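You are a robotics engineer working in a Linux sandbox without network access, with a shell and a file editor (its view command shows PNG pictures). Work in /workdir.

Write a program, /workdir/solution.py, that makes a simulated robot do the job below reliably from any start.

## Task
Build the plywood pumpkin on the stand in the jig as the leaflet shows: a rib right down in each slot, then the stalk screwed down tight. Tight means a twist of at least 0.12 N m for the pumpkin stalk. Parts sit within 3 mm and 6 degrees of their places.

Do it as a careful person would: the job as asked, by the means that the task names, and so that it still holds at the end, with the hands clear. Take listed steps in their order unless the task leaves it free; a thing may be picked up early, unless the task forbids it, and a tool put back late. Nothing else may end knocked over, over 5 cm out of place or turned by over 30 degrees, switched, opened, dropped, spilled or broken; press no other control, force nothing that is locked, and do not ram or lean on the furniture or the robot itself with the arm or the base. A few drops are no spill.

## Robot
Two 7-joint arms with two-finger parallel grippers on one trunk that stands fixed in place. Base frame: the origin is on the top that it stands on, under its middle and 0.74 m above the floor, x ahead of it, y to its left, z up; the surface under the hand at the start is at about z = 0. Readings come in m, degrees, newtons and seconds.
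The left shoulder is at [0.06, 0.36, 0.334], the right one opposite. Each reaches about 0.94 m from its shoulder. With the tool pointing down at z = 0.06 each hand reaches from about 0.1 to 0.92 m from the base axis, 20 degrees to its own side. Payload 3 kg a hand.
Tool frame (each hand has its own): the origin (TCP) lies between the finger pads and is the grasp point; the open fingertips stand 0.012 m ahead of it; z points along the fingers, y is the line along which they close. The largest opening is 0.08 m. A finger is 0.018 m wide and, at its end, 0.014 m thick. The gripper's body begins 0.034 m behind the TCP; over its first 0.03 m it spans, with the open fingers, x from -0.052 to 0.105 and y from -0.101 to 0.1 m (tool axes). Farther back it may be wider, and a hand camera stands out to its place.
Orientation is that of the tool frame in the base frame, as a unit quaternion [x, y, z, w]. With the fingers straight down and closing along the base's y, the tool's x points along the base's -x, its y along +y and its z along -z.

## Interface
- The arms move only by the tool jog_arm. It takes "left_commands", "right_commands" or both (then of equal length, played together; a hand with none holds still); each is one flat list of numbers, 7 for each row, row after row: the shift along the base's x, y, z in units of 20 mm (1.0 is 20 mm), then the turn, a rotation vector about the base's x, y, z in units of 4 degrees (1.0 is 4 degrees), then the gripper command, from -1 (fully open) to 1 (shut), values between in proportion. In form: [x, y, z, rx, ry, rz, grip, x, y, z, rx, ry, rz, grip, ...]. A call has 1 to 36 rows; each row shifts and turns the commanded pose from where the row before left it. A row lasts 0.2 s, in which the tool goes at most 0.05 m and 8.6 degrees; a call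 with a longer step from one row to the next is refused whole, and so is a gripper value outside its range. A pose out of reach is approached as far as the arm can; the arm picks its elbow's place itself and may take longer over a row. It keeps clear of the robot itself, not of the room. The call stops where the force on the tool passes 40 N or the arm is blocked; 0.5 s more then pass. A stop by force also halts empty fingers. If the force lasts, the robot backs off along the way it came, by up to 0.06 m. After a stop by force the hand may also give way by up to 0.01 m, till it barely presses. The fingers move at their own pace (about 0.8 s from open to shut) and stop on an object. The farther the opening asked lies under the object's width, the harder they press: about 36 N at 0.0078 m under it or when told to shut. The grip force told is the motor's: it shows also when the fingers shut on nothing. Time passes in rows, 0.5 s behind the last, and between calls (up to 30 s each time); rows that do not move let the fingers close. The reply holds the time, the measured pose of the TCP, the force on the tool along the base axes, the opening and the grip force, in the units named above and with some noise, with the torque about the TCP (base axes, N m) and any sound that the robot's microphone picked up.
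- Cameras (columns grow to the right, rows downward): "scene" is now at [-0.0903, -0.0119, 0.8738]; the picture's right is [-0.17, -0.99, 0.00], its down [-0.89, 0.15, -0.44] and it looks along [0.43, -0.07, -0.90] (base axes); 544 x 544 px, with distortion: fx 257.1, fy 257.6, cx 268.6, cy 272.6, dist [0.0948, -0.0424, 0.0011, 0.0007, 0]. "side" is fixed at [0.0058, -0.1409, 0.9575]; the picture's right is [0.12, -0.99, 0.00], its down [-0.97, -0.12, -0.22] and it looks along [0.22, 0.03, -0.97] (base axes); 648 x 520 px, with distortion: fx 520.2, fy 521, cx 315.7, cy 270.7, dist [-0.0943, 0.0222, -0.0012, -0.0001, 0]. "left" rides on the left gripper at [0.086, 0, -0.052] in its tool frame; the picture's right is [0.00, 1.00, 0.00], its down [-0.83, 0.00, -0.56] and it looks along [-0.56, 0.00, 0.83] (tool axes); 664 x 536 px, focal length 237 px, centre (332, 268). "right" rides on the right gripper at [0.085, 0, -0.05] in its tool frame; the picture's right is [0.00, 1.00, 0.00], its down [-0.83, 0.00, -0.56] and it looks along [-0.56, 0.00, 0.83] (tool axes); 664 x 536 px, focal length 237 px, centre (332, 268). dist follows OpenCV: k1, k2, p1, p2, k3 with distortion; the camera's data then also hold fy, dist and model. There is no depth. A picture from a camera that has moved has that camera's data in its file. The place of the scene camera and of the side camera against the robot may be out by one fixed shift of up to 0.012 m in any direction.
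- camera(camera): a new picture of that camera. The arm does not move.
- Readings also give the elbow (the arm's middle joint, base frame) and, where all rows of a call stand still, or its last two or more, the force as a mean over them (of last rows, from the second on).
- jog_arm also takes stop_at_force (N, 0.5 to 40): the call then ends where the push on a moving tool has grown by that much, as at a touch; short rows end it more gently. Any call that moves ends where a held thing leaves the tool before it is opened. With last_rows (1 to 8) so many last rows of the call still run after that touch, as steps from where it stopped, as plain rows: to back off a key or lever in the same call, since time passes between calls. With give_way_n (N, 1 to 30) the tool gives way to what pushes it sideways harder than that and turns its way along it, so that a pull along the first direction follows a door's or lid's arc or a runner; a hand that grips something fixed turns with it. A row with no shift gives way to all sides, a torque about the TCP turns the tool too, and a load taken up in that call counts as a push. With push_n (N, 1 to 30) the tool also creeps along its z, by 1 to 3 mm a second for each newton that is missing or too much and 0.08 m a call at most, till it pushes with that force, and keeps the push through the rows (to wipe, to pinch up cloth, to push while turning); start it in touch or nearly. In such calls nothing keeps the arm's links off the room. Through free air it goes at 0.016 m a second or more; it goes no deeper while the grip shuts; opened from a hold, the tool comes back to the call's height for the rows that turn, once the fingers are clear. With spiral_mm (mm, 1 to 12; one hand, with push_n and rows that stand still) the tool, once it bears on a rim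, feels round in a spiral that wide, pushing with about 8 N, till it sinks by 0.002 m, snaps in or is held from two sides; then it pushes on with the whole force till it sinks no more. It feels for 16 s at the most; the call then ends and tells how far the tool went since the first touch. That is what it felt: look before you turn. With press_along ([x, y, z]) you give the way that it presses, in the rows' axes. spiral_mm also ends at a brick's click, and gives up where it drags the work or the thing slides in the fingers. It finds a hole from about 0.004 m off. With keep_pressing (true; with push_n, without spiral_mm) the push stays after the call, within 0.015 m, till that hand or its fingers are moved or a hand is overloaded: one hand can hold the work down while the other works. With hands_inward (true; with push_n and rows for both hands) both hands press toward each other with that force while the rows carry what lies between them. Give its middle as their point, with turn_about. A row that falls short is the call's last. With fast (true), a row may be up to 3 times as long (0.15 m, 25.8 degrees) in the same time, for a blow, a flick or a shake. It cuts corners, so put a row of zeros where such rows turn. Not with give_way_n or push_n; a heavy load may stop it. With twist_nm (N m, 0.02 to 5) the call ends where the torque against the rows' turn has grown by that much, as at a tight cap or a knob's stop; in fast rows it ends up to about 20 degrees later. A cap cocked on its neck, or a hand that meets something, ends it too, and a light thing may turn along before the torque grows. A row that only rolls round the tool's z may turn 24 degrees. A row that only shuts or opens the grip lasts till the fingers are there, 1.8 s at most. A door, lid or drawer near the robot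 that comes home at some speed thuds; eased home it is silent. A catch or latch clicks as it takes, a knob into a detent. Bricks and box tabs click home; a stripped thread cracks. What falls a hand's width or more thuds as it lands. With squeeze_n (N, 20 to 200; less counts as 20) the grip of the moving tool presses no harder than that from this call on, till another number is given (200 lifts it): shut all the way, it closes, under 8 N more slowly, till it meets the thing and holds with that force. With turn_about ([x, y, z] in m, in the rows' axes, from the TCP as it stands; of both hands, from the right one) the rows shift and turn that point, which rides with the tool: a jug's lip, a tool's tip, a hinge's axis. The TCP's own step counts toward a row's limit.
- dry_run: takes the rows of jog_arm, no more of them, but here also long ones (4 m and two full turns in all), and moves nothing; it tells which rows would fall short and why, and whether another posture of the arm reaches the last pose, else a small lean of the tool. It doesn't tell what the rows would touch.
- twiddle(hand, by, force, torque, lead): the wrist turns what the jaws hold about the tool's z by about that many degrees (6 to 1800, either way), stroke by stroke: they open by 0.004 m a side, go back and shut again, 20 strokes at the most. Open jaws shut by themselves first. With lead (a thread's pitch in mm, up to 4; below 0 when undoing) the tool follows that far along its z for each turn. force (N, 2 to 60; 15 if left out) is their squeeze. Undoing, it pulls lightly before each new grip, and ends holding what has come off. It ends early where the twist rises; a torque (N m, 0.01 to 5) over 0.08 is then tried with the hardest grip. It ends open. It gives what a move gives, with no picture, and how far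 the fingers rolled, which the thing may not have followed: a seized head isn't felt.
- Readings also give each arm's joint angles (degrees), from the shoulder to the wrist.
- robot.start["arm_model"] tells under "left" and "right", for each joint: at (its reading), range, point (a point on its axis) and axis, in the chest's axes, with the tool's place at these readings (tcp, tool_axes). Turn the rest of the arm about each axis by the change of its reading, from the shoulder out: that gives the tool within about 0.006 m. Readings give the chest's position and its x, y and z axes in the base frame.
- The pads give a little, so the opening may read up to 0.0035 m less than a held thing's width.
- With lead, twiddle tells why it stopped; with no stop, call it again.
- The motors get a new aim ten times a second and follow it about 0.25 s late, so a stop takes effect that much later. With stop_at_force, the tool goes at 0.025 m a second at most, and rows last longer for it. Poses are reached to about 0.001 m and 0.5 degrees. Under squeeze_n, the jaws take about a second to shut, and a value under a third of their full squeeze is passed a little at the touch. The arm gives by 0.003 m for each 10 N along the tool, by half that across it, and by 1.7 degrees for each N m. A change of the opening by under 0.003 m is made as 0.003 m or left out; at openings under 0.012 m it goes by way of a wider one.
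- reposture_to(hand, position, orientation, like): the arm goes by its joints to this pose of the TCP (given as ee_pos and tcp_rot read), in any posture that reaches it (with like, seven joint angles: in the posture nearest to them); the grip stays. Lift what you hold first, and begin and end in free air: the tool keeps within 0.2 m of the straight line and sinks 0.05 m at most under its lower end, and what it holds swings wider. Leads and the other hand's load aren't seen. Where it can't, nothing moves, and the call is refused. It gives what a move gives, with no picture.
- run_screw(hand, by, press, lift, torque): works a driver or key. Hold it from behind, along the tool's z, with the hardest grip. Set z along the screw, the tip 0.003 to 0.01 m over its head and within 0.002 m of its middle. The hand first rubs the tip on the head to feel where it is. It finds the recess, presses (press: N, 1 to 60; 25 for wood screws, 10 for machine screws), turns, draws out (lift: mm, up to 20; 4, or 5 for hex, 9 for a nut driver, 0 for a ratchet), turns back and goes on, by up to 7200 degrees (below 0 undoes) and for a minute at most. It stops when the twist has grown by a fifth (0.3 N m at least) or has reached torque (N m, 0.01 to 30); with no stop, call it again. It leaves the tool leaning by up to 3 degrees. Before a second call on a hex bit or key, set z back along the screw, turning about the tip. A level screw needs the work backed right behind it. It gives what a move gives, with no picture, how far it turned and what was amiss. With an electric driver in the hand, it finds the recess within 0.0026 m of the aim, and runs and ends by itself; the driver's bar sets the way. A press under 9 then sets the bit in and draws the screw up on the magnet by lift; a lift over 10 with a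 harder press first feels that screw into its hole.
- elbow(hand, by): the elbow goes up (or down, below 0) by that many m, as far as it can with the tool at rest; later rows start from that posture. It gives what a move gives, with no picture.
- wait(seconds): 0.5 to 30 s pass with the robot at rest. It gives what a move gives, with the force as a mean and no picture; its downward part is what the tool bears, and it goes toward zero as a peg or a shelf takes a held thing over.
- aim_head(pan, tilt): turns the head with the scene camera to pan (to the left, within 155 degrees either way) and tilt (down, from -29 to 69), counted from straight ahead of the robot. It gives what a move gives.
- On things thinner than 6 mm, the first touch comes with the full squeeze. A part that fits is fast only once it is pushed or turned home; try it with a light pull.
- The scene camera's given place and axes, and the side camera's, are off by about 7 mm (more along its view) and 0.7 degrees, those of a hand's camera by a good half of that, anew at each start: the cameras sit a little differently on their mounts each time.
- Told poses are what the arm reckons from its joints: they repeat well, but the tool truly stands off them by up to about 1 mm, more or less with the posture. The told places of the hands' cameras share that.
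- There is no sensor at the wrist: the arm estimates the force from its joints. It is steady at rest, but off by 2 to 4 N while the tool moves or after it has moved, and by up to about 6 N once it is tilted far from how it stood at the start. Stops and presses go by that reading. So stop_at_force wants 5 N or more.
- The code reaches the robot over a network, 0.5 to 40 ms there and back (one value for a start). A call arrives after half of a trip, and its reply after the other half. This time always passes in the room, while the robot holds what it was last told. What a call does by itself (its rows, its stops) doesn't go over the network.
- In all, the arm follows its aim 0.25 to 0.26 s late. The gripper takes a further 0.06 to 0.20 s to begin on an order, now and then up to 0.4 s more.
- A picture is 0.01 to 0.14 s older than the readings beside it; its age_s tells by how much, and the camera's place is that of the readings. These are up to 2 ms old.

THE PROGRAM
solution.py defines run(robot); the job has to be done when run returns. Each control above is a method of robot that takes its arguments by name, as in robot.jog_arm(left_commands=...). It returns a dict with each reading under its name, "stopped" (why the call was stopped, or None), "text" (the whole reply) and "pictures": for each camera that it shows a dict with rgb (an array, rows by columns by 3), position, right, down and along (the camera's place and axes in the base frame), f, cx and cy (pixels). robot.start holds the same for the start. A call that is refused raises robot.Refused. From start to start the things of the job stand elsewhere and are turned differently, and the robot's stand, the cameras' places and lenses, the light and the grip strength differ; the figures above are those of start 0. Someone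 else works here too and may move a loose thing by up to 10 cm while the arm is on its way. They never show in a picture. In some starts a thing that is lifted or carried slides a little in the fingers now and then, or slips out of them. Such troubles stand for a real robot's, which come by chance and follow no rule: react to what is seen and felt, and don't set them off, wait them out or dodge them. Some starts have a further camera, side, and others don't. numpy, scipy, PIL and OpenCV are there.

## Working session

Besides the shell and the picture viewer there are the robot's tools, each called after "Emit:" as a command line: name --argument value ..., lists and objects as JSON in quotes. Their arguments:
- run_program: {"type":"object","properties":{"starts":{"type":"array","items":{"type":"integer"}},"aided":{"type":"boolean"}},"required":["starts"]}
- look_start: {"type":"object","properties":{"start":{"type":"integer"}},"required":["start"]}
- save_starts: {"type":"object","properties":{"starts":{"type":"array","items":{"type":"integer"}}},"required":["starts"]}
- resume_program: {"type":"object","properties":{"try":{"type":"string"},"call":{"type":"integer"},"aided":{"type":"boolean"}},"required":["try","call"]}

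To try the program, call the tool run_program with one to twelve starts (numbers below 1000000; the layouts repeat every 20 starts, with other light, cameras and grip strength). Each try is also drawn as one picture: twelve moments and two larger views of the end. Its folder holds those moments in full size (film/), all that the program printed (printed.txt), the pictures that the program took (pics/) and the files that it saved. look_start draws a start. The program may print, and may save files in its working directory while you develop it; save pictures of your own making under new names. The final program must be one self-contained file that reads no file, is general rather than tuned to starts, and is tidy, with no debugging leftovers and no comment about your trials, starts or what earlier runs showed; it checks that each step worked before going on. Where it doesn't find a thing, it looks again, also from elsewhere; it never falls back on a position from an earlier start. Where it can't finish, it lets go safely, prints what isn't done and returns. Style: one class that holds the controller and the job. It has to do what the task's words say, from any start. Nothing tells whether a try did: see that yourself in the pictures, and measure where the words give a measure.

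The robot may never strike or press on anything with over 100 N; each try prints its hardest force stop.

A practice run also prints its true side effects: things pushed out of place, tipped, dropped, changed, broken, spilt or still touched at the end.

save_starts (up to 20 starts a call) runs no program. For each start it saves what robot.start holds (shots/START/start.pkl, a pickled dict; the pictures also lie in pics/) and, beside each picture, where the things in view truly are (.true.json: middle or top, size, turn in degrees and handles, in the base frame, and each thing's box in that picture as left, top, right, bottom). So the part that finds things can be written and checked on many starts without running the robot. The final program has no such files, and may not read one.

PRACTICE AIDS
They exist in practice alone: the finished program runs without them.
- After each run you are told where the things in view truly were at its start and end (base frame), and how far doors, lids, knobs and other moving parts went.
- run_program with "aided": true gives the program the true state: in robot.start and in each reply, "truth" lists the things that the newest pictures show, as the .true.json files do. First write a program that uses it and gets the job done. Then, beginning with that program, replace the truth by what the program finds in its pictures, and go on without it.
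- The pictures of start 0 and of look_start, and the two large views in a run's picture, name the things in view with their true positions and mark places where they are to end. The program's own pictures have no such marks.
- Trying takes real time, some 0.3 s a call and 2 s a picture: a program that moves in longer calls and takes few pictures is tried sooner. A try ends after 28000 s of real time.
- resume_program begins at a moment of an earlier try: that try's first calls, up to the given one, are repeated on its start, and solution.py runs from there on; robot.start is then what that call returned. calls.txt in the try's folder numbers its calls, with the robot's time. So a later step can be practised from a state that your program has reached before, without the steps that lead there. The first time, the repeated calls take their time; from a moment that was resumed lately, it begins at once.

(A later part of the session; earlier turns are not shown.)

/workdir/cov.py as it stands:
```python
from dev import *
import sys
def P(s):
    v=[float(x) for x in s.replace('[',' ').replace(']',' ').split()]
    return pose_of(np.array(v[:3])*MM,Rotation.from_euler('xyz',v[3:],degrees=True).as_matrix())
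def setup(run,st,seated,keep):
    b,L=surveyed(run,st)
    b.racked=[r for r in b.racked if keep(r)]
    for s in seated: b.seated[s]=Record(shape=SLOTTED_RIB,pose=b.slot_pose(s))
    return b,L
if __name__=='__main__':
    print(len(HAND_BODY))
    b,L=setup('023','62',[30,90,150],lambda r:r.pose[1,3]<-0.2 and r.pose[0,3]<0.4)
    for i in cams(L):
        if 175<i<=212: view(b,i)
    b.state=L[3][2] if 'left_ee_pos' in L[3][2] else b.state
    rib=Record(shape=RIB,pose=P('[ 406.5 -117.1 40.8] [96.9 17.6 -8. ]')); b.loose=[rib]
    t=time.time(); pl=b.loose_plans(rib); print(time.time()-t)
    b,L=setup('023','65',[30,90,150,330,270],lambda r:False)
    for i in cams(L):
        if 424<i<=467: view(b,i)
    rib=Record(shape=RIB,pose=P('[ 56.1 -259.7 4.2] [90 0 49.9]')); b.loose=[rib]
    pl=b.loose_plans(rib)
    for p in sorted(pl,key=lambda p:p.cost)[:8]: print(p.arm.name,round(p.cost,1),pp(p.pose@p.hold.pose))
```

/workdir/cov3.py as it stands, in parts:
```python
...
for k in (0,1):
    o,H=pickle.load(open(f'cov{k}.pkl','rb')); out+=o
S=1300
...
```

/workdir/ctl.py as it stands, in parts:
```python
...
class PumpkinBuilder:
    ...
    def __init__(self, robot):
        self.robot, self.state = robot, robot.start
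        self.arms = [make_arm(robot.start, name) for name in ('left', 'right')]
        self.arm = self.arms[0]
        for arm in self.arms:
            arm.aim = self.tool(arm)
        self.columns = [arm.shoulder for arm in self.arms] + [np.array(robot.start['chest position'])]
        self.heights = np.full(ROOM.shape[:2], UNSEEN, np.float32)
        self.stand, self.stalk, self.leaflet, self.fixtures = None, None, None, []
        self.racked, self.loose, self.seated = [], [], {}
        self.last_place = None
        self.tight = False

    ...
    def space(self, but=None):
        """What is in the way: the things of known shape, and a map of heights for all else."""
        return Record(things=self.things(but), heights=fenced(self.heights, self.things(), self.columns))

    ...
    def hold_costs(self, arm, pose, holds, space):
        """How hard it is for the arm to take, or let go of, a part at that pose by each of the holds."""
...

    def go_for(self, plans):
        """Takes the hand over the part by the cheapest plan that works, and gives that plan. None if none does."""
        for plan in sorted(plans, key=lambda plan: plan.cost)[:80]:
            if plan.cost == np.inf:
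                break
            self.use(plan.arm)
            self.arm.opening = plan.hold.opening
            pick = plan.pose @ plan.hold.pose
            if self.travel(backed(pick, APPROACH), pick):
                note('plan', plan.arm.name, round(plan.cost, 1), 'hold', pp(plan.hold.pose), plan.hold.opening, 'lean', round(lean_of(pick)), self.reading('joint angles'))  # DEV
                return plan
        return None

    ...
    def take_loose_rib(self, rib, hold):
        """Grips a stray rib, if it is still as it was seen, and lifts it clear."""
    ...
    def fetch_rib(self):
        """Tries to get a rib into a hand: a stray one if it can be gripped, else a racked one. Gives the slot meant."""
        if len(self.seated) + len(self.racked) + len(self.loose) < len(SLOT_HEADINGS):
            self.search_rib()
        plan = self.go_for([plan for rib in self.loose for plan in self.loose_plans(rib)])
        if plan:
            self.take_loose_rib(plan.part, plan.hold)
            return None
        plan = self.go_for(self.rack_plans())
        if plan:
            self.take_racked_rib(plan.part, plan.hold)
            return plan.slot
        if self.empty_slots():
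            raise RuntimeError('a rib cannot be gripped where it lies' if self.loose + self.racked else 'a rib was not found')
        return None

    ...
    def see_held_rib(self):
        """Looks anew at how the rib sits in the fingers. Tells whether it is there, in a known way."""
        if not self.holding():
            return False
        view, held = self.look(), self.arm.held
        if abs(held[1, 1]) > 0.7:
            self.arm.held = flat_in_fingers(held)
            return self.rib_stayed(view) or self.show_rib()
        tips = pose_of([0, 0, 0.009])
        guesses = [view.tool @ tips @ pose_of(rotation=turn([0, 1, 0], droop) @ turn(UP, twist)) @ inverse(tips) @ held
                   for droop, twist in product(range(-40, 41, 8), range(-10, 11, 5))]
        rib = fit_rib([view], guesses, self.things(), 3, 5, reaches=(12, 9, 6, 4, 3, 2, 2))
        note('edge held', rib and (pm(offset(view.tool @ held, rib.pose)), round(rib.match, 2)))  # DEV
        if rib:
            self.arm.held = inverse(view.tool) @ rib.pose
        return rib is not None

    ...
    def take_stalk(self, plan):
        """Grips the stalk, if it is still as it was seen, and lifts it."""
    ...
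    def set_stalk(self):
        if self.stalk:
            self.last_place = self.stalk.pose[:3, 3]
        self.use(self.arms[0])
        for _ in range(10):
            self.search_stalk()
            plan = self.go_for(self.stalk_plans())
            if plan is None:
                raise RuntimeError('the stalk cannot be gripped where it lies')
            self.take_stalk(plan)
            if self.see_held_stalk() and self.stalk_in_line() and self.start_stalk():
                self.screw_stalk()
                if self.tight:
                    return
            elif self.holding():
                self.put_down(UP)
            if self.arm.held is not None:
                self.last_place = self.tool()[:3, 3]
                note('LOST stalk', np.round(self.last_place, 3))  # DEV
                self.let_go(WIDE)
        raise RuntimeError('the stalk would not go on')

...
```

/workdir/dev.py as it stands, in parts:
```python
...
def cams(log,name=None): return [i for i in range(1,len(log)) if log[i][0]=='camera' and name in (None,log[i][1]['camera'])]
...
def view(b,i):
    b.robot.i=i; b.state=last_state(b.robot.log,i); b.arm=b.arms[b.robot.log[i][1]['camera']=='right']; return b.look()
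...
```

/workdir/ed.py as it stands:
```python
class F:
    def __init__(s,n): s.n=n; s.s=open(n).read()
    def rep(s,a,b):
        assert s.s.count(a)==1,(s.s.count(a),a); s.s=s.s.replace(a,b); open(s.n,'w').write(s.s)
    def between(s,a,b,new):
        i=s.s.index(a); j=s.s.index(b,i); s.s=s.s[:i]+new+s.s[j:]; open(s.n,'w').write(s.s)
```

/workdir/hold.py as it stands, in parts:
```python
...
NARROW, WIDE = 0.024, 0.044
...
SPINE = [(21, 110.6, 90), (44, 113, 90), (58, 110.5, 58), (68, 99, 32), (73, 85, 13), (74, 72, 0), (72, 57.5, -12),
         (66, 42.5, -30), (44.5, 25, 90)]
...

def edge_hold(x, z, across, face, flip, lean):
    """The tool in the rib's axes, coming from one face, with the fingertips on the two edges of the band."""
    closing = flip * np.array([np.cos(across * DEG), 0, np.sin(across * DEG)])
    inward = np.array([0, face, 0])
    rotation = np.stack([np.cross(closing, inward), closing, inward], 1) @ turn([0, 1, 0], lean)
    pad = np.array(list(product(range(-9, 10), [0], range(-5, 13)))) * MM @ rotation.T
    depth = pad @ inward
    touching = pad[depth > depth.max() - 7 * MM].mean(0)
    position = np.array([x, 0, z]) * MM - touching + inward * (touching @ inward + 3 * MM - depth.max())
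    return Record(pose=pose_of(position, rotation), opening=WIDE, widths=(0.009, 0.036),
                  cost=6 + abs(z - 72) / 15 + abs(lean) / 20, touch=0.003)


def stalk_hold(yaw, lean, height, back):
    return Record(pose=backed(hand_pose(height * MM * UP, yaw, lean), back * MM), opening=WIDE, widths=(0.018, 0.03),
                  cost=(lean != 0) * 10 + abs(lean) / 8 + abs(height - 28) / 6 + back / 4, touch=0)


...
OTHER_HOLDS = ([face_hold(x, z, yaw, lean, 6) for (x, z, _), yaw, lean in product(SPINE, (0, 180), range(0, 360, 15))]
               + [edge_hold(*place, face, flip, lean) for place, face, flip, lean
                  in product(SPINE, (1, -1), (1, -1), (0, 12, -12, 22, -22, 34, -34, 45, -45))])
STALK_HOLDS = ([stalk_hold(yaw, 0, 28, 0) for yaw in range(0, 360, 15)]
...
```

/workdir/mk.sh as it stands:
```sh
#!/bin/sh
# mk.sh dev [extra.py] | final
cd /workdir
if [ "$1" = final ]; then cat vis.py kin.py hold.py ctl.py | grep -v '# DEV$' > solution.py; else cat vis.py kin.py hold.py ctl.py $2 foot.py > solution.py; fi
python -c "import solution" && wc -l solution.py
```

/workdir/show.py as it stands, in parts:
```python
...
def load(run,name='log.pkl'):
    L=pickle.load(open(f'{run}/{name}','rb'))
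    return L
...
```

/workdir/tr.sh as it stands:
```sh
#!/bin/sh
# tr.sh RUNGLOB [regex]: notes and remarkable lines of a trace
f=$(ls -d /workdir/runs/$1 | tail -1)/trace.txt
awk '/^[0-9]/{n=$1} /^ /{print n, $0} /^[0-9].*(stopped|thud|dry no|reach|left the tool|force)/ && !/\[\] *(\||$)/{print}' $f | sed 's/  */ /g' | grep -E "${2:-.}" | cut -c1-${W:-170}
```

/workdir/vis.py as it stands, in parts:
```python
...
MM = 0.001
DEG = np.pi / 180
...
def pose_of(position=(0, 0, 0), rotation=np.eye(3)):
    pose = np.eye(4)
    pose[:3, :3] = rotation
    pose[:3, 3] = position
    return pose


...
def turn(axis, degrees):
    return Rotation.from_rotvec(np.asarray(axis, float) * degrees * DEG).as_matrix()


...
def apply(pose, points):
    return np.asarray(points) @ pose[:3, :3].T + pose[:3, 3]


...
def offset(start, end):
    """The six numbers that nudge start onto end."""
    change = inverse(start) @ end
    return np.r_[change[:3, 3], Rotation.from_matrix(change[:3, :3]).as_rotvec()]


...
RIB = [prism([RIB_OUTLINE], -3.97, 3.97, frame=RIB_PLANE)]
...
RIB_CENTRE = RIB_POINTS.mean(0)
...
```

View /workdir/v/a.png

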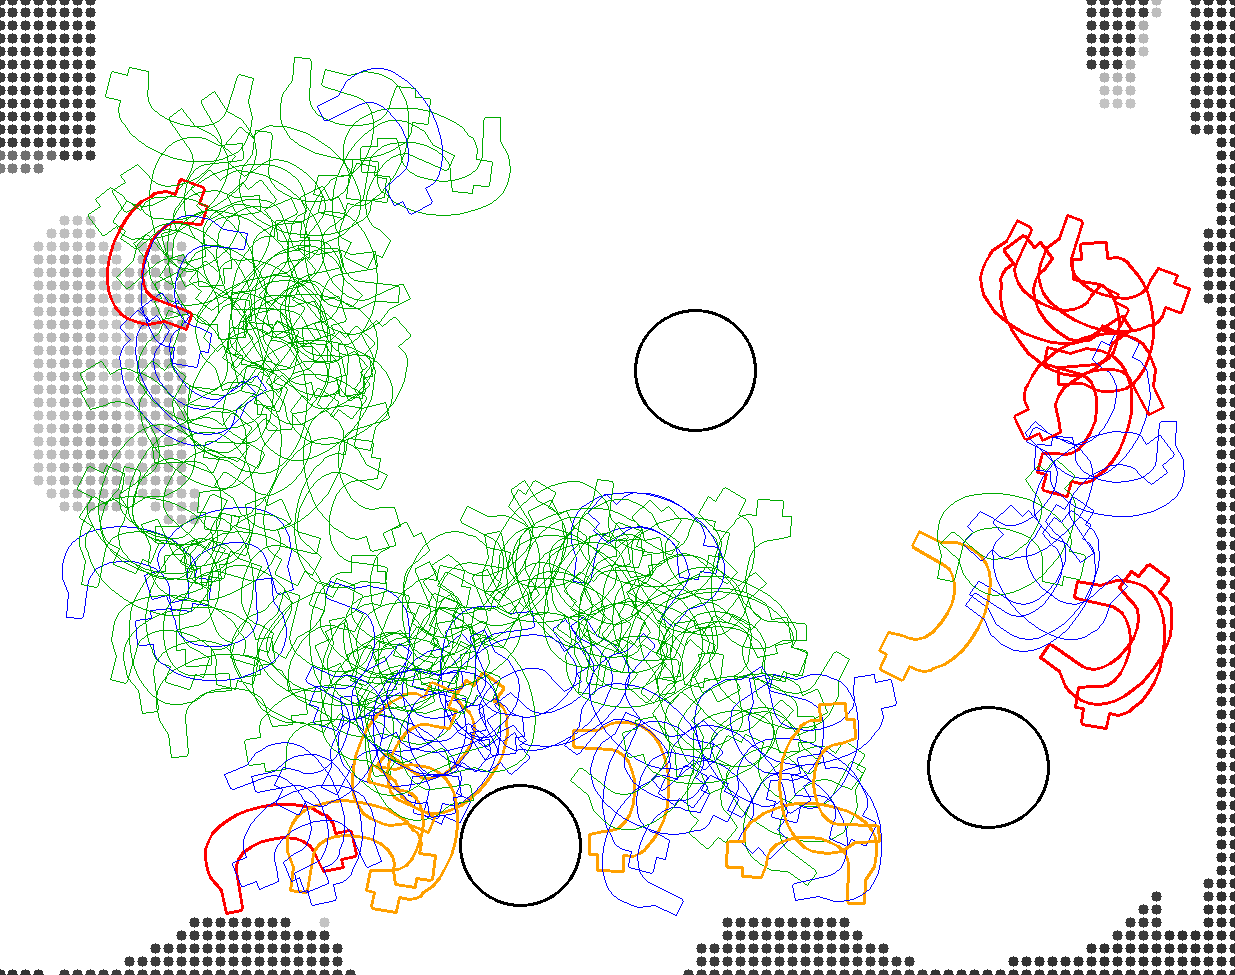

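```bash
cd /workdir && cat > cov4.py <<'E'
from cov import *
import dev
dev.note=lambda *a:None
out=[]
for k in (0,1): out+=pickle.load(open(f'cov{k}.pkl','rb'))[0]
b,L=setup('023','62',[30,90,150,210,270],lambda r:False)
for i in cams(L):
    if 175<i<=290 or 455<i<500: view(b,i)
base=list(dev.OTHER_HOLDS)
tw=[edge_hold(x,z,a+t,face,flip,lean) for (x,z,a),t,face,flip,lean in product(SPINE,(-24,24),(1,-1),(1,-1),(0,12,-12,22,-22,34,-34,45,-45))]
for pose,c,n in out:
    if c>50:
        rib=Record(shape=RIB,pose=pose); b.loose=[rib]; sp=b.space(); res=[]
        for H in (base,tw):
            for arm in b.arms:
                cs=b.hold_costs(arm,pose,H,sp); res.append((int(np.isfinite(cs).sum()),round(float(cs.min()),1)))
        print(np.round(apply(pose,RIB_CENTRE)[:2],2),round(c),res)
E
python cov4.py
```

```text
[0.   0.19] 999 [(0, inf), (0, inf), (2, 21.1), (3, 15.4)]
[0.07 0.05] 53 [(3, 22.2), (3, 17.4), (4, 22.0), (6, 17.6)]
[ 0.4  -0.46] 999 [(3, 0.7), (1, 4.4), (3, 0.3), (0, inf)]
[0.   0.12] 57 [(0, inf), (1, 22.3), (0, inf), (0, inf)]
[ 0.18 -0.33] 51 [(16, 3.2), (1, 7.6), (10, 0.6), (2, 4.7)]
[ 0.04 -0.09] 60 [(3, 24.8), (0, inf), (6, 23.0), (1, 27.4)]
[ 0.33 -0.44] 999 [(6, 3.6), (1, 3.0), (9, 1.4), (2, 1.9)]
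[0.01 0.08] 54 [(0, inf), (3, 17.8), (2, 23.3), (3, 17.6)]
[ 0.41 -0.41] 999 [(3, 1.3), (7, 1.6), (4, 1.5), (6, 3.0)]
[ 0.42 -0.4 ] 999 [(2, 2.7), (6, 1.1), (6, 1.6), (6, 3.2)]
[ 0.   -0.22] 59 [(1, 24.3), (0, inf), (1, 20.0), (0, inf)]
[ 0.15 -0.47] 999 [(0, inf), (0, inf), (1, 25.8), (0, inf)]
[ 0.15 -0.46] 999 [(0, inf), (0, inf), (0, inf), (0, inf)]
[0.07 0.09] 52 [(6, 21.9), (6, 16.2), (11, 17.2), (15, 15.7)]
[ 0.43 -0.45] 999 [(0, inf), (6, 2.2), (0, inf), (2, 2.1)]
[ 0.36 -0.43] 999 [(7, 0.2), (4, 3.0), (15, 1.7), (3, 3.1)]
[0.45 0.28] 999 [(0, inf), (0, inf), (10, 1.1), (10, 1.1)]
[ 0.05 -0.23] 52 [(2, 17.1), (0, inf), (8, 15.2), (0, inf)]
```

```bash
cd /workdir && python - <<'E'
from ed import F
f=F('hold.py')
f.between("def edge_hold(","def stalk_hold",'''def edge_hold(x, z, across, skew, face, flip, lean):
    """The tool in the rib's axes, coming from one face, with the fingertips on the two edges of the band."""
    closing = flip * np.array([np.cos((across + skew) * DEG), 0, np.sin((across + skew) * DEG)])
    inward = np.array([0, face, 0])
    rotation = np.stack([np.cross(closing, inward), closing, inward], 1) @ turn([0, 1, 0], lean)
    pad = np.array(list(product(range(-9, 10), [0], range(-5, 13)))) * MM @ rotation.T
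    depth = pad @ inward
    touching = pad[depth > depth.max() - 7 * MM].mean(0)
    position = np.array([x, 0, z]) * MM - touching + inward * (touching @ inward + 3 * MM - depth.max())
    return Record(pose=pose_of(position, rotation), opening=WIDE, widths=(0.009, 0.04),
                  cost=6 + abs(z - 72) / 15 + abs(lean) / 20 + abs(skew) / 3, touch=0.003)


''')
f.rep("""               + [edge_hold(*place, face, flip, lean) for place, face, flip, lean
                  in product(SPINE, (1, -1), (1, -1), (0, 12, -12, 22, -22, 34, -34, 45, -45))])""","""               + [edge_hold(*place, *manner) for place, *manner
                  in product(SPINE, (0, 24, -24), (1, -1), (1, -1), (0, 12, -12, 22, -22, 34, -34, 45, -45))])""")
f=F('ctl.py')
f.rep("product(range(-40, 41, 8), range(-10, 11, 5))]","product(range(-40, 41, 8), range(-24, 25, 6))]")
f.rep("""        self.last_place = None
""","""        self.last_place, self.tried = None, []
""")
f.rep('''        """Takes the hand over the part by the cheapest plan that works, and gives that plan. None if none does."""
        for plan in sorted(plans, key=lambda plan: plan.cost)[:80]:
            if plan.cost == np.inf:
                break
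''','''        """Takes the hand over the part by the cheapest plan that works, and gives that plan. None if none does."""
        plans = [plan for plan in plans if plan.cost < np.inf]
        for plan in sorted(plans, key=lambda plan: plan.cost + 6 * self.times_tried(plan))[:80]:
''')
f.rep('''    def go_for(self, plans):''','''    def times_tried(self, plan):
        """How often that arm has already gone for a loose part with much the same hold."""
        alike = np.repeat([0.012, 20 * DEG], 3)
        return sum(old.arm is plan.arm and np.linalg.norm(offset(old.hold.pose, plan.hold.pose) / alike) < 1
                   for old in self.tried)

    def go_for(self, plans):''')
f.rep('''        if plan:
            self.take_loose_rib(plan.part, plan.hold)''','''        if plan:
            self.tried.append(plan)
            self.take_loose_rib(plan.part, plan.hold)''')
f.rep('''            self.take_stalk(plan)
''','''            self.tried.append(plan)
            self.take_stalk(plan)
''')
E
sed -i 's/^tw=.*$//' cov4.py; ./mk.sh dev drop.py; python cov.py | cut -c1-100
```

```text
2023 solution.py
1912
    survey 10 [-2.6  0.2  8.6] [-0.4 -0.3 -0.6] [ 364.2 -135.1    0. ] [-0.   0.  -0.1] [0.9, 0.96, 
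    loose plans 6 [35.7 36.5 36.7 36.7]
4.147284984588623
    survey 10 [3.2 0.2 6.7] [0.2 0.1 0.1] [ 364.9 -135.     0. ] [0.  0.  0.1] [0.94, 0.97, 0.95, 0.
    loose plans 16 [48.2 49.7 50.8 51.2]
left 48.2 [ 171.6 -298.    15.7] [180.   22.   49.9]
left 49.7 [ 104.6 -240.9   15.7] [180.   22.   49.9]
left 50.8 [ 132.2 -236.3   15.7] [180.   22.   13.9]
left 51.2 [ 171.4 -298.2   14.8] [180.   12.   49.9]
left 53.9 [ 104.5 -241.1   14.8] [180.   12.   49.9]
left 54.5 [ 170.9 -298.8   13.2] [180.    0.   49.9]
left 54.9 [ 132.  -236.4   14.8] [180.   12.   13.9]
left 57.4 [ 178.  -286.5   13.2] [180.    0.   81.9]
```

Emit:
run_program --starts '[62,65,66,67]' --aided true

```text
start 62: the program ran to its end; ended at 736 s after 573 calls; force stops 0; side effects: none; picture: runs/025_start62/film.png
truly, at the start (base frame, m): pumpkin rib middle [0.3, 0.051, 0.067], turned 90.0 degrees; pumpkin rib middle [0.365, 0.051, 0.067], turned 90.0 degrees; pumpkin rib middle [0.43, 0.051, 0.067], turned 90.0 degrees; pumpkin rib middle [0.3, -0.321, 0.067], turned -90.0 degrees; pumpkin rib middle [0.365, -0.321, 0.067], turned -90.0 degrees; pumpkin rib middle [0.43, -0.321, 0.067], turned -90.0 degrees; pumpkin stalk middle [0.176, -0.257, 0.021], turned -142.0 degrees; pumpkin leaflet middle [0.589, -0.212, 0.133], turned -86.0 degrees; slotted oak stand middle [0.365, -0.135, 0.064], turned -90.0 degrees; bow-tie wedge middle [0.395, 0.2, 0.007], turned -20.0 degrees; bow-tie wedge middle [0.325, 0.2, 0.007], turned -120.0 degrees; grooved frame rail middle [0.36, 0.27, 0.011], turned 0.0 degrees; grooved frame rail middle [0.36, 0.34, 0.011], turned 0.0 degrees
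truly, at the end (base frame, m): pumpkin rib middle [0.322, -0.11, 0.067], turned 150.0 degrees; pumpkin rib middle [0.365, -0.085, 0.067], turned 90.0 degrees; pumpkin rib middle [0.409, -0.11, 0.067], turned 30.0 degrees; pumpkin rib middle [0.321, -0.16, 0.067], turned -150.0 degrees; pumpkin rib middle [0.364, -0.185, 0.067], turned -90.0 degrees; pumpkin rib middle [0.408, -0.161, 0.067], turned -30.0 degrees; pumpkin stalk middle [0.365, -0.135, 0.139], turned -161.0 degrees
Done: six ribs are down in their slots and the stalk is tight.
-0.3769 DROP LOST FOUND DROP LOST FOUND FOUND DROPSTALK LOST STALK STALK STALK pecks 7

start 65: the program ran to its end; ended at 1116 s after 1028 calls; force stops 2, the hardest at 40 N; side effects: none; picture: runs/025_start65/film.png
truly, at the start (base frame, m): pumpkin rib middle [0.3, 0.051, 0.067], turned 90.0 degrees; pumpkin rib middle [0.365, 0.051, 0.067], turned 90.0 degrees; pumpkin rib middle [0.43, 0.051, 0.067], turned 90.0 degrees; pumpkin rib middle [0.3, -0.321, 0.067], turned -90.0 degrees; pumpkin rib middle [0.365, -0.321, 0.067], turned -90.0 degrees; pumpkin rib middle [0.43, -0.321, 0.067], turned -90.0 degrees; pumpkin stalk middle [0.19, -0.218, 0.021], turned 80.0 degrees; pumpkin leaflet middle [0.584, -0.048, 0.133], turned -83.0 degrees; bow-tie wedge middle [0.395, 0.2, 0.007], turned -20.0 degrees; slotted oak stand middle [0.365, -0.135, 0.064], turned -90.0 degrees; bow-tie wedge middle [0.325, 0.2, 0.007], turned -120.0 degrees
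truly, at the end (base frame, m): pumpkin rib middle [0.321, -0.109, 0.067], turned 150.0 degrees; pumpkin rib middle [0.364, -0.084, 0.067], turned 90.0 degrees; pumpkin rib middle [0.408, -0.11, 0.067], turned 30.0 degrees; pumpkin rib middle [0.364, -0.188, 0.068], turned -90.0 degrees; pumpkin rib middle [0.407, -0.16, 0.067], turned -30.0 degrees; pumpkin rib middle [0.32, -0.16, 0.067], turned -151.0 degrees; pumpkin stalk middle [0.237, -0.314, 0.018], turned -74.0 degrees
Stopped: the stalk cannot be gripped where it lies
Not done: 0 slots are without a rib; the stalk is not screwed down tight.
-0.3981 DROP LOST FOUND NOGRIP FOUND NOGRIP FOUND NOGRIP FOUND NOGRIP FOUND NOGRIP FOUND NOGRIP FOUND NOGRIP FOUND NOGRIP FOUND NOGRIP FOUND NOGRIP FOUND NOGRIP FOUND DROP LOST FOUND LAYDOWN FOUND pecks 9

start 66: the program ran to its end; ended at 1022 s after 808 calls; force stops 0; side effects: none; picture: runs/025_start66/film.png
truly, at the start (base frame, m): pumpkin rib middle [0.3, 0.051, 0.067], turned 90.0 degrees; pumpkin rib middle [0.365, 0.051, 0.067], turned 90.0 degrees; pumpkin rib middle [0.43, 0.051, 0.067], turned 90.0 degrees; pumpkin rib middle [0.3, -0.321, 0.067], turned -90.0 degrees; pumpkin rib middle [0.365, -0.321, 0.067], turned -90.0 degrees; pumpkin rib middle [0.43, -0.321, 0.067], turned -90.0 degrees; pumpkin stalk middle [0.17, -0.118, 0.021], turned 160.0 degrees; pumpkin leaflet middle [0.606, -0.033, 0.133], turned -92.0 degrees; bow-tie wedge middle [0.395, 0.2, 0.007], turned -20.0 degrees; slotted oak stand middle [0.365, -0.135, 0.064], turned -90.0 degrees; bow-tie wedge middle [0.325, 0.2, 0.007], turned -120.0 degrees; grooved frame rail middle [0.36, 0.27, 0.011], turned 0.0 degrees
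truly, at the end (base frame, m): pumpkin rib middle [0.322, -0.109, 0.067], turned 149.0 degrees; pumpkin rib middle [0.366, -0.085, 0.067], turned 89.0 degrees; pumpkin rib middle [0.409, -0.111, 0.067], turned 29.0 degrees; pumpkin rib middle [0.321, -0.16, 0.067], turned -150.0 degrees; pumpkin rib middle [0.364, -0.186, 0.067], turned -90.0 degrees; pumpkin rib middle [0.408, -0.161, 0.067], turned -30.0 degrees; pumpkin stalk middle [0.365, -0.135, 0.139], turned 36.0 degrees
Done: six ribs are down in their slots and the stalk is tight.
-0.3949 DROP LOST FOUND LAYDOWN FOUND LAYDOWN FOUND LOST FOUND LOST FOUND DROP LOST FOUND LAYDOWN FOUND DROPSTALK LOST pecks 8

start 67: the program ran to its end; ended at 423 s after 390 calls; force stops 0; side effects: none; picture: runs/025_start67/film.png
truly, at the start (base frame, m): pumpkin rib middle [0.3, 0.051, 0.067], turned 90.0 degrees; pumpkin rib middle [0.365, 0.051, 0.067], turned 90.0 degrees; pumpkin rib middle [0.43, 0.051, 0.067], turned 90.0 degrees; pumpkin rib middle [0.3, -0.321, 0.067], turned -90.0 degrees; pumpkin rib middle [0.365, -0.321, 0.067], turned -90.0 degrees; pumpkin rib middle [0.43, -0.321, 0.067], turned -90.0 degrees; pumpkin stalk middle [0.169, -0.174, 0.021], turned -92.0 degrees; pumpkin leaflet middle [0.587, -0.122, 0.133], turned -95.0 degrees; bow-tie wedge middle [0.395, 0.2, 0.007], turned -20.0 degrees; slotted oak stand middle [0.365, -0.135, 0.064], turned -90.0 degrees; bow-tie wedge middle [0.325, 0.2, 0.007], turned -120.0 degrees; grooved frame rail middle [0.36, 0.27, 0.011], turned 0.0 degrees; grooved frame rail middle [0.36, 0.34, 0.011], turned 0.0 degrees
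truly, at the end (base frame, m): pumpkin rib middle [0.321, -0.111, 0.067], turned 150.0 degrees; pumpkin rib middle [0.365, -0.086, 0.067], turned 90.0 degrees; pumpkin rib middle [0.408, -0.111, 0.067], turned 30.0 degrees; pumpkin rib middle [0.321, -0.161, 0.067], turned -150.0 degrees; pumpkin rib middle [0.408, -0.161, 0.067], turned -30.0 degrees; pumpkin rib middle [0.497, -0.261, 0.029], turned -177.0 degrees; pumpkin stalk middle [0.169, -0.174, 0.021], turned -92.0 degrees
Stopped: a rib cannot be gripped where it lies
Not done: 1 slots are without a rib; the stalk is not screwed down tight.
-0.376 DROP LOST FOUND NOGRIP FOUND DROP LOST FOUND pecks 5
```

```bash
cd /workdir; cat > tq.sh <<'E'
#!/bin/sh
# tq.sh RUN from to : key notes only
W=${W:-160} ./tr.sh "$1" | grep -v "check\|stand \| racked\|dry no\|gap \|held \[(\[\|own view\|row .* the force on the tool changed\|survey\|carry\| via \|refused\| spot \|foot\|turned\|hold \[ 59. 0. 101.\] \[180. 0. 180" | awk -v a=${2:-0} -v b=${3:-9999} '$1>=a && $1<=b'
E
chmod +x tq.sh; ./tq.sh 025_start65 | awk 'NR<22 || NR>50'; echo; ./tq.sh 025_start67
```

```text
121 DROP 3 7
124 LOST [ 0.365 -0.055 0.116]
161 FOUND [ 365.1 -101.1 52.4] [-0.5 55.9 89.4] [ 0.365 -0.01 0.044] 0.96 1.45
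161 loose plans 117 [5.8 6.3 6.6 6.9]
166 plan right 5.8 hold [ 59. 0. 101.] [180. 7. 180.] 0.024 lean 49 [61.0, 40.4, 1.0, 96.8, -21.3, 88.5, -17.8]
167 pre ('[-0.3 -0.3 0.4] [-0. 0.1 0.2]', 0.95)
169 NOGRIP [ 0.4 0.2 -45.6] [-0.3 -0.2 0.2]
206 FOUND [ 365.3 -101.3 52.4] [ 0. 55.9 89.9] [ 0.366 -0.01 0.044] 0.97 1.46
206 loose plans 117 [5.8 6.3 6.7 7. ]
211 plan right 7.7 hold [ 49. 0. 114.] [180. 14. 180.] 0.024 lean 42 [59.4, 33.8, 1.6, 103.3, -20.0, 81.9, -18.8]
212 pre ('[-0.5 -0.1 -0.1] [-0.1 0.5 0.1]', 0.96)
214 NOGRIP [ 0.3 -0.7 -31.6] [-0.3 -0.3 0. ]
251 FOUND [ 365.1 -101.2 52.4] [-0.2 55.9 89.6] [ 0.365 -0.01 0.044] 0.96 1.45
251 loose plans 117 [5.7 6.3 6.6 6.9]
257 plan left 8.6 hold [ 59. 0. 101.] [180. 7. 180.] 0.024 lean 49 [16.2, 10.9, 20.0, 151.1, 108.8, 36.9, 21.6]
258 pre ('[ 0.2 -0.3 -0. ] [-0. 0. 0.3]', 0.94)
260 NOGRIP [ 0.4 0.1 -46.2] [-0.4 -0.3 -0.2]
297 FOUND [ 365.4 -101.2 52.3] [-0.1 56. 90.1] [ 0.365 -0.01 0.044] 0.92 1.42
297 loose plans 117 [6.6 7.1 7.5 7.5]
302 plan left 9.0 hold [ 49. 0. 114.] [180. 14. 180.] 0.024 lean 42 [21.4, 5.6, 19.2, 151.9, 102.8, 29.4, 33.5]
303 pre ('[-0.2 0.2 -0.1] [0.1 0.1 0.1]', 0.93)
569 loose plans 119 [6.7 7.2 7.6 7.6]
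574 plan left 9.1 hold [ 49. 0. 114.] [180. 14. 180.] 0.024 lean 42 [21.0, 5.7, 19.5, 151.9, 103.0, 29.7, 33.0]
575 pre ('[-0.4 -0.3 -0.1] [ 0.1 0.2 -0.1]', 0.94)
577 NOGRIP [ 1.4 0.4 -32. ] [-0.1 -0.3 -0.2]
614 FOUND [ 365.1 -101.1 51.9] [-0.2 56. 89.9] [ 0.365 -0.01 0.044] 0.94 1.43
614 loose plans 117 [6.7 7.2 7.5 7.6]
620 plan right 15.8 hold [ 49. 0. 114.] [180. -24. -0.] 0.024 lean 32 [24.8, 32.5, 37.0, 111.8, -34.5, 76.1, -189.0]
621 pre ('[-0.6 -1.1 -0.4] [-0.2 -0. 0.1]', 0.91)
623 NOGRIP [ 0.5 -0.3 -29. ] [ 0.3 0.2 -0.1]
660 FOUND [ 365.1 -101.4 52.3] [-0.3 55.9 89.5] [ 0.365 -0.01 0.044] 0.96 1.45
660 loose plans 117 [5.8 6.3 6.6 7. ]
665 plan right 16.2 hold [ 21. 0. 110.6] [180. -75. -0.] 0.024 lean 19 [29.4, 2.6, 21.0, 150.9, 43.5, 16.1, 99.6]
666 pre ('[-0. -0.1 -0.4] [0.1 0. 0.1]', 0.92)
680 meet right [399.8 53.9 137.6] [ 0.1 30.6 89.9] 19.0 taker [ 59. 0. 101.] [180. 14. -0.]
715 plan left 22.1 hold [ 59. 0. 101.] [180. -14. 180.] 0.024 lean 14 [14.9, -13.2, 40.9, 163.8, 50.2, 21.7, 99.4]
750 plan left 22.3 hold [ 54. 0. 108.] [180. -7. 180.] 0.024 lean 7 [56.5, 56.3, 18.7, 57.4, -18.8, 75.2, -15.7]
777 plan left 17.6 hold [ 54. 0. 108.] [180. -7. 180.] 0.024 lean 7 [57.7, 50.2, 21.0, 69.0, -19.5, 70.9, -9.8]
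804 plan left 25.8 hold [ 49. 0. 114.] [180. -7. 180.] 0.024 lean 7 [62.0, 66.0, 1.4, 36.5, -4.5, 83.7, -26.5]
813 DROP 1 12
816 LOST [ 0.398 -0.284 0.116]
855 FOUND [ 489.4 -333.4 30.9] [-101.3 2.8 -173.6] [ 0.441 -0.409 0.014] 0.91 1.4
855 loose plans 45 [17.6 18.3 18.3 20.3]
860 plan right 17.6 hold [72. -9. 57.5] [ 90. 78. 180.] 0.044 lean 12 [-7.3, 5.7, 0.8, 158.9, 37.8, 19.1, 52.6]
861 pre ('[ 0.6 -1. -0.3] [-0.3 -0.4 0.2]', 0.88)
867 edge held ('[ 4.4 0.1 -4.4] [ 0.2 -3.5 0.6]', 0.8)
867 LAYDOWN
873 put down [214. -69.9 6.2] [-90. 0. 75.2] lean 1 0.4
913 FOUND [212.3 -70. 4. ] [-90.1 -0. 74.7] [0.159 0.004 0.004] 0.89 1.37
913 loose plans 160 [17.2 17.8 18.2 18.5]
918 plan right 17.8 hold [ 74. -10.6 71.1] [ 0. 78. 90.] 0.044 lean 12 [33.8, 13.0, 36.1, 155.3, 16.2, 15.9, -111.1]
919 pre ('[ 0. -0.2 -0.9] [-0.1 -0.1 -0. ]', 0.89)
926 edge held ('[ 0.6 -0.1 0.2] [-0.3 0.6 -0.2]', 0.78)
934 edge held ('[ 0. -0.1 -0.1] [-0.2 -0. -0.2]', 0.77)
934 meet right [342.8 84.5 124.5] [-51.2 -0.6 -0.4] 15.8 taker [ 54. 0. 108.] [180. 0. 180.]
992 stalk at [ 190.4 -217.7 -0.2] [-0. -0. 8.4] 0.92
998 plan left 0.8 hold [ 0. 0. 28.] [180. 0. -15.] 0.044 lean 0 [43.4, 35.6, 34.0, 116.1, -32.5, 37.8, -167.9]
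999 stalk near ('[ 190.3 -218.1 -0.1] [-0.1 0.1 11.9]', 0.91)
1005 held stalk [-0. 0. 27.6] [-179.9 -0.3 -36.1] 0.72
1006 jogl t1094.9 [ 189.6 -218.5 175.2] w0.0229 F[-0.3, -0.4, -1.1] [] ['left hand out of reach, approached as far as the arm can: ro'] | stalk [-1 0 7] z[0.147
1007 DROPSTALK 3 5
1008 jogl t1098.3 [ 364.3 -135.3 212.3] w0.031 F[1.3, -2.2, -0.2] [] ['heard: thud'] 
1010 LOST stalk [ 0.364 -0.135 0.212]
1027 stalk at [ 225.1 -329.2 25.8] [-132.1 52. -73.6] 0.6

150 firm 13 -0.8
168 DROP 5 11
171 LOST [ 0.419 -0.214 0.116]
209 FOUND [ 520.2 -195.9 75. ] [-87.8 58.3 177. ] [ 0.484 -0.265 0.027] 0.77 1.27
209 loose plans 9 [23.4 23.5 23.6 24.3]
215 plan left 23.4 hold [ 43.3 -12. 25. ] [-90. 0. -34.] 0.044 lean 24 [59.1, 40.0, -3.1, 100.7, -37.0, 28.2, 83.8]
216 pre ('[ 0.8 -2.5 0.1] [-1.3 -0.5 0.1]', 0.87)
221 NOGRIP [ 0.1 -0.2 2.8] [0.1 0. 0.2]
259 FOUND [ 535.7 -193.5 56.4] [ -82.6 43.4 -177.6] [ 0.491 -0.266 0.023] 0.98 1.46
259 loose plans 0 []
281 loose plans 0 []
296 DROP 6 7
299 LOST [ 0.364 -0.193 0.117]
336 FOUND [ 364.6 -206.9 129. ] [179.9 52.4 89.9] [ 0.365 -0.228 0.04 ] 0.9 1.39
336 loose plans 0 []
336 loose plans 29 [16.2 16.2 16.4 16.4]
345 plan left 16.2 hold [44.5 0. 25. ] [ 0. 75. 0.] 0.024 lean 23 [51.2, 46.7, 19.0, 78.8, -22.8, 79.1, -14.0]
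346 pre ('[-0.9 0.3 -0.3] [ 0.1 -0.2 -0.2]', 0.92)
360 meet left [400.1 231.3 173. ] [ -0.3 53.6 -90.4] 15.3 taker [ 59. 0. 101.] [180. 0. 180.]
388 loose plans 0 []
```

```bash
cd /workdir && cat mk.sh && wc -l vis.py kin.py hold.py ctl.py foot.py dev.py cov.py drop.py
```

```text
#!/bin/sh
# mk.sh dev [extra.py] | final
cd /workdir
if [ "$1" = final ]; then cat vis.py kin.py hold.py ctl.py | grep -v '# DEV$' > solution.py; else cat vis.py kin.py hold.py ctl.py $2 foot.py > solution.py; fi
python -c "import solution" && wc -l solution.py
   764 vis.py
    79 kin.py
   125 hold.py
   967 ctl.py
    44 foot.py
    71 dev.py
    24 cov.py
    44 drop.py
  2118 total
```

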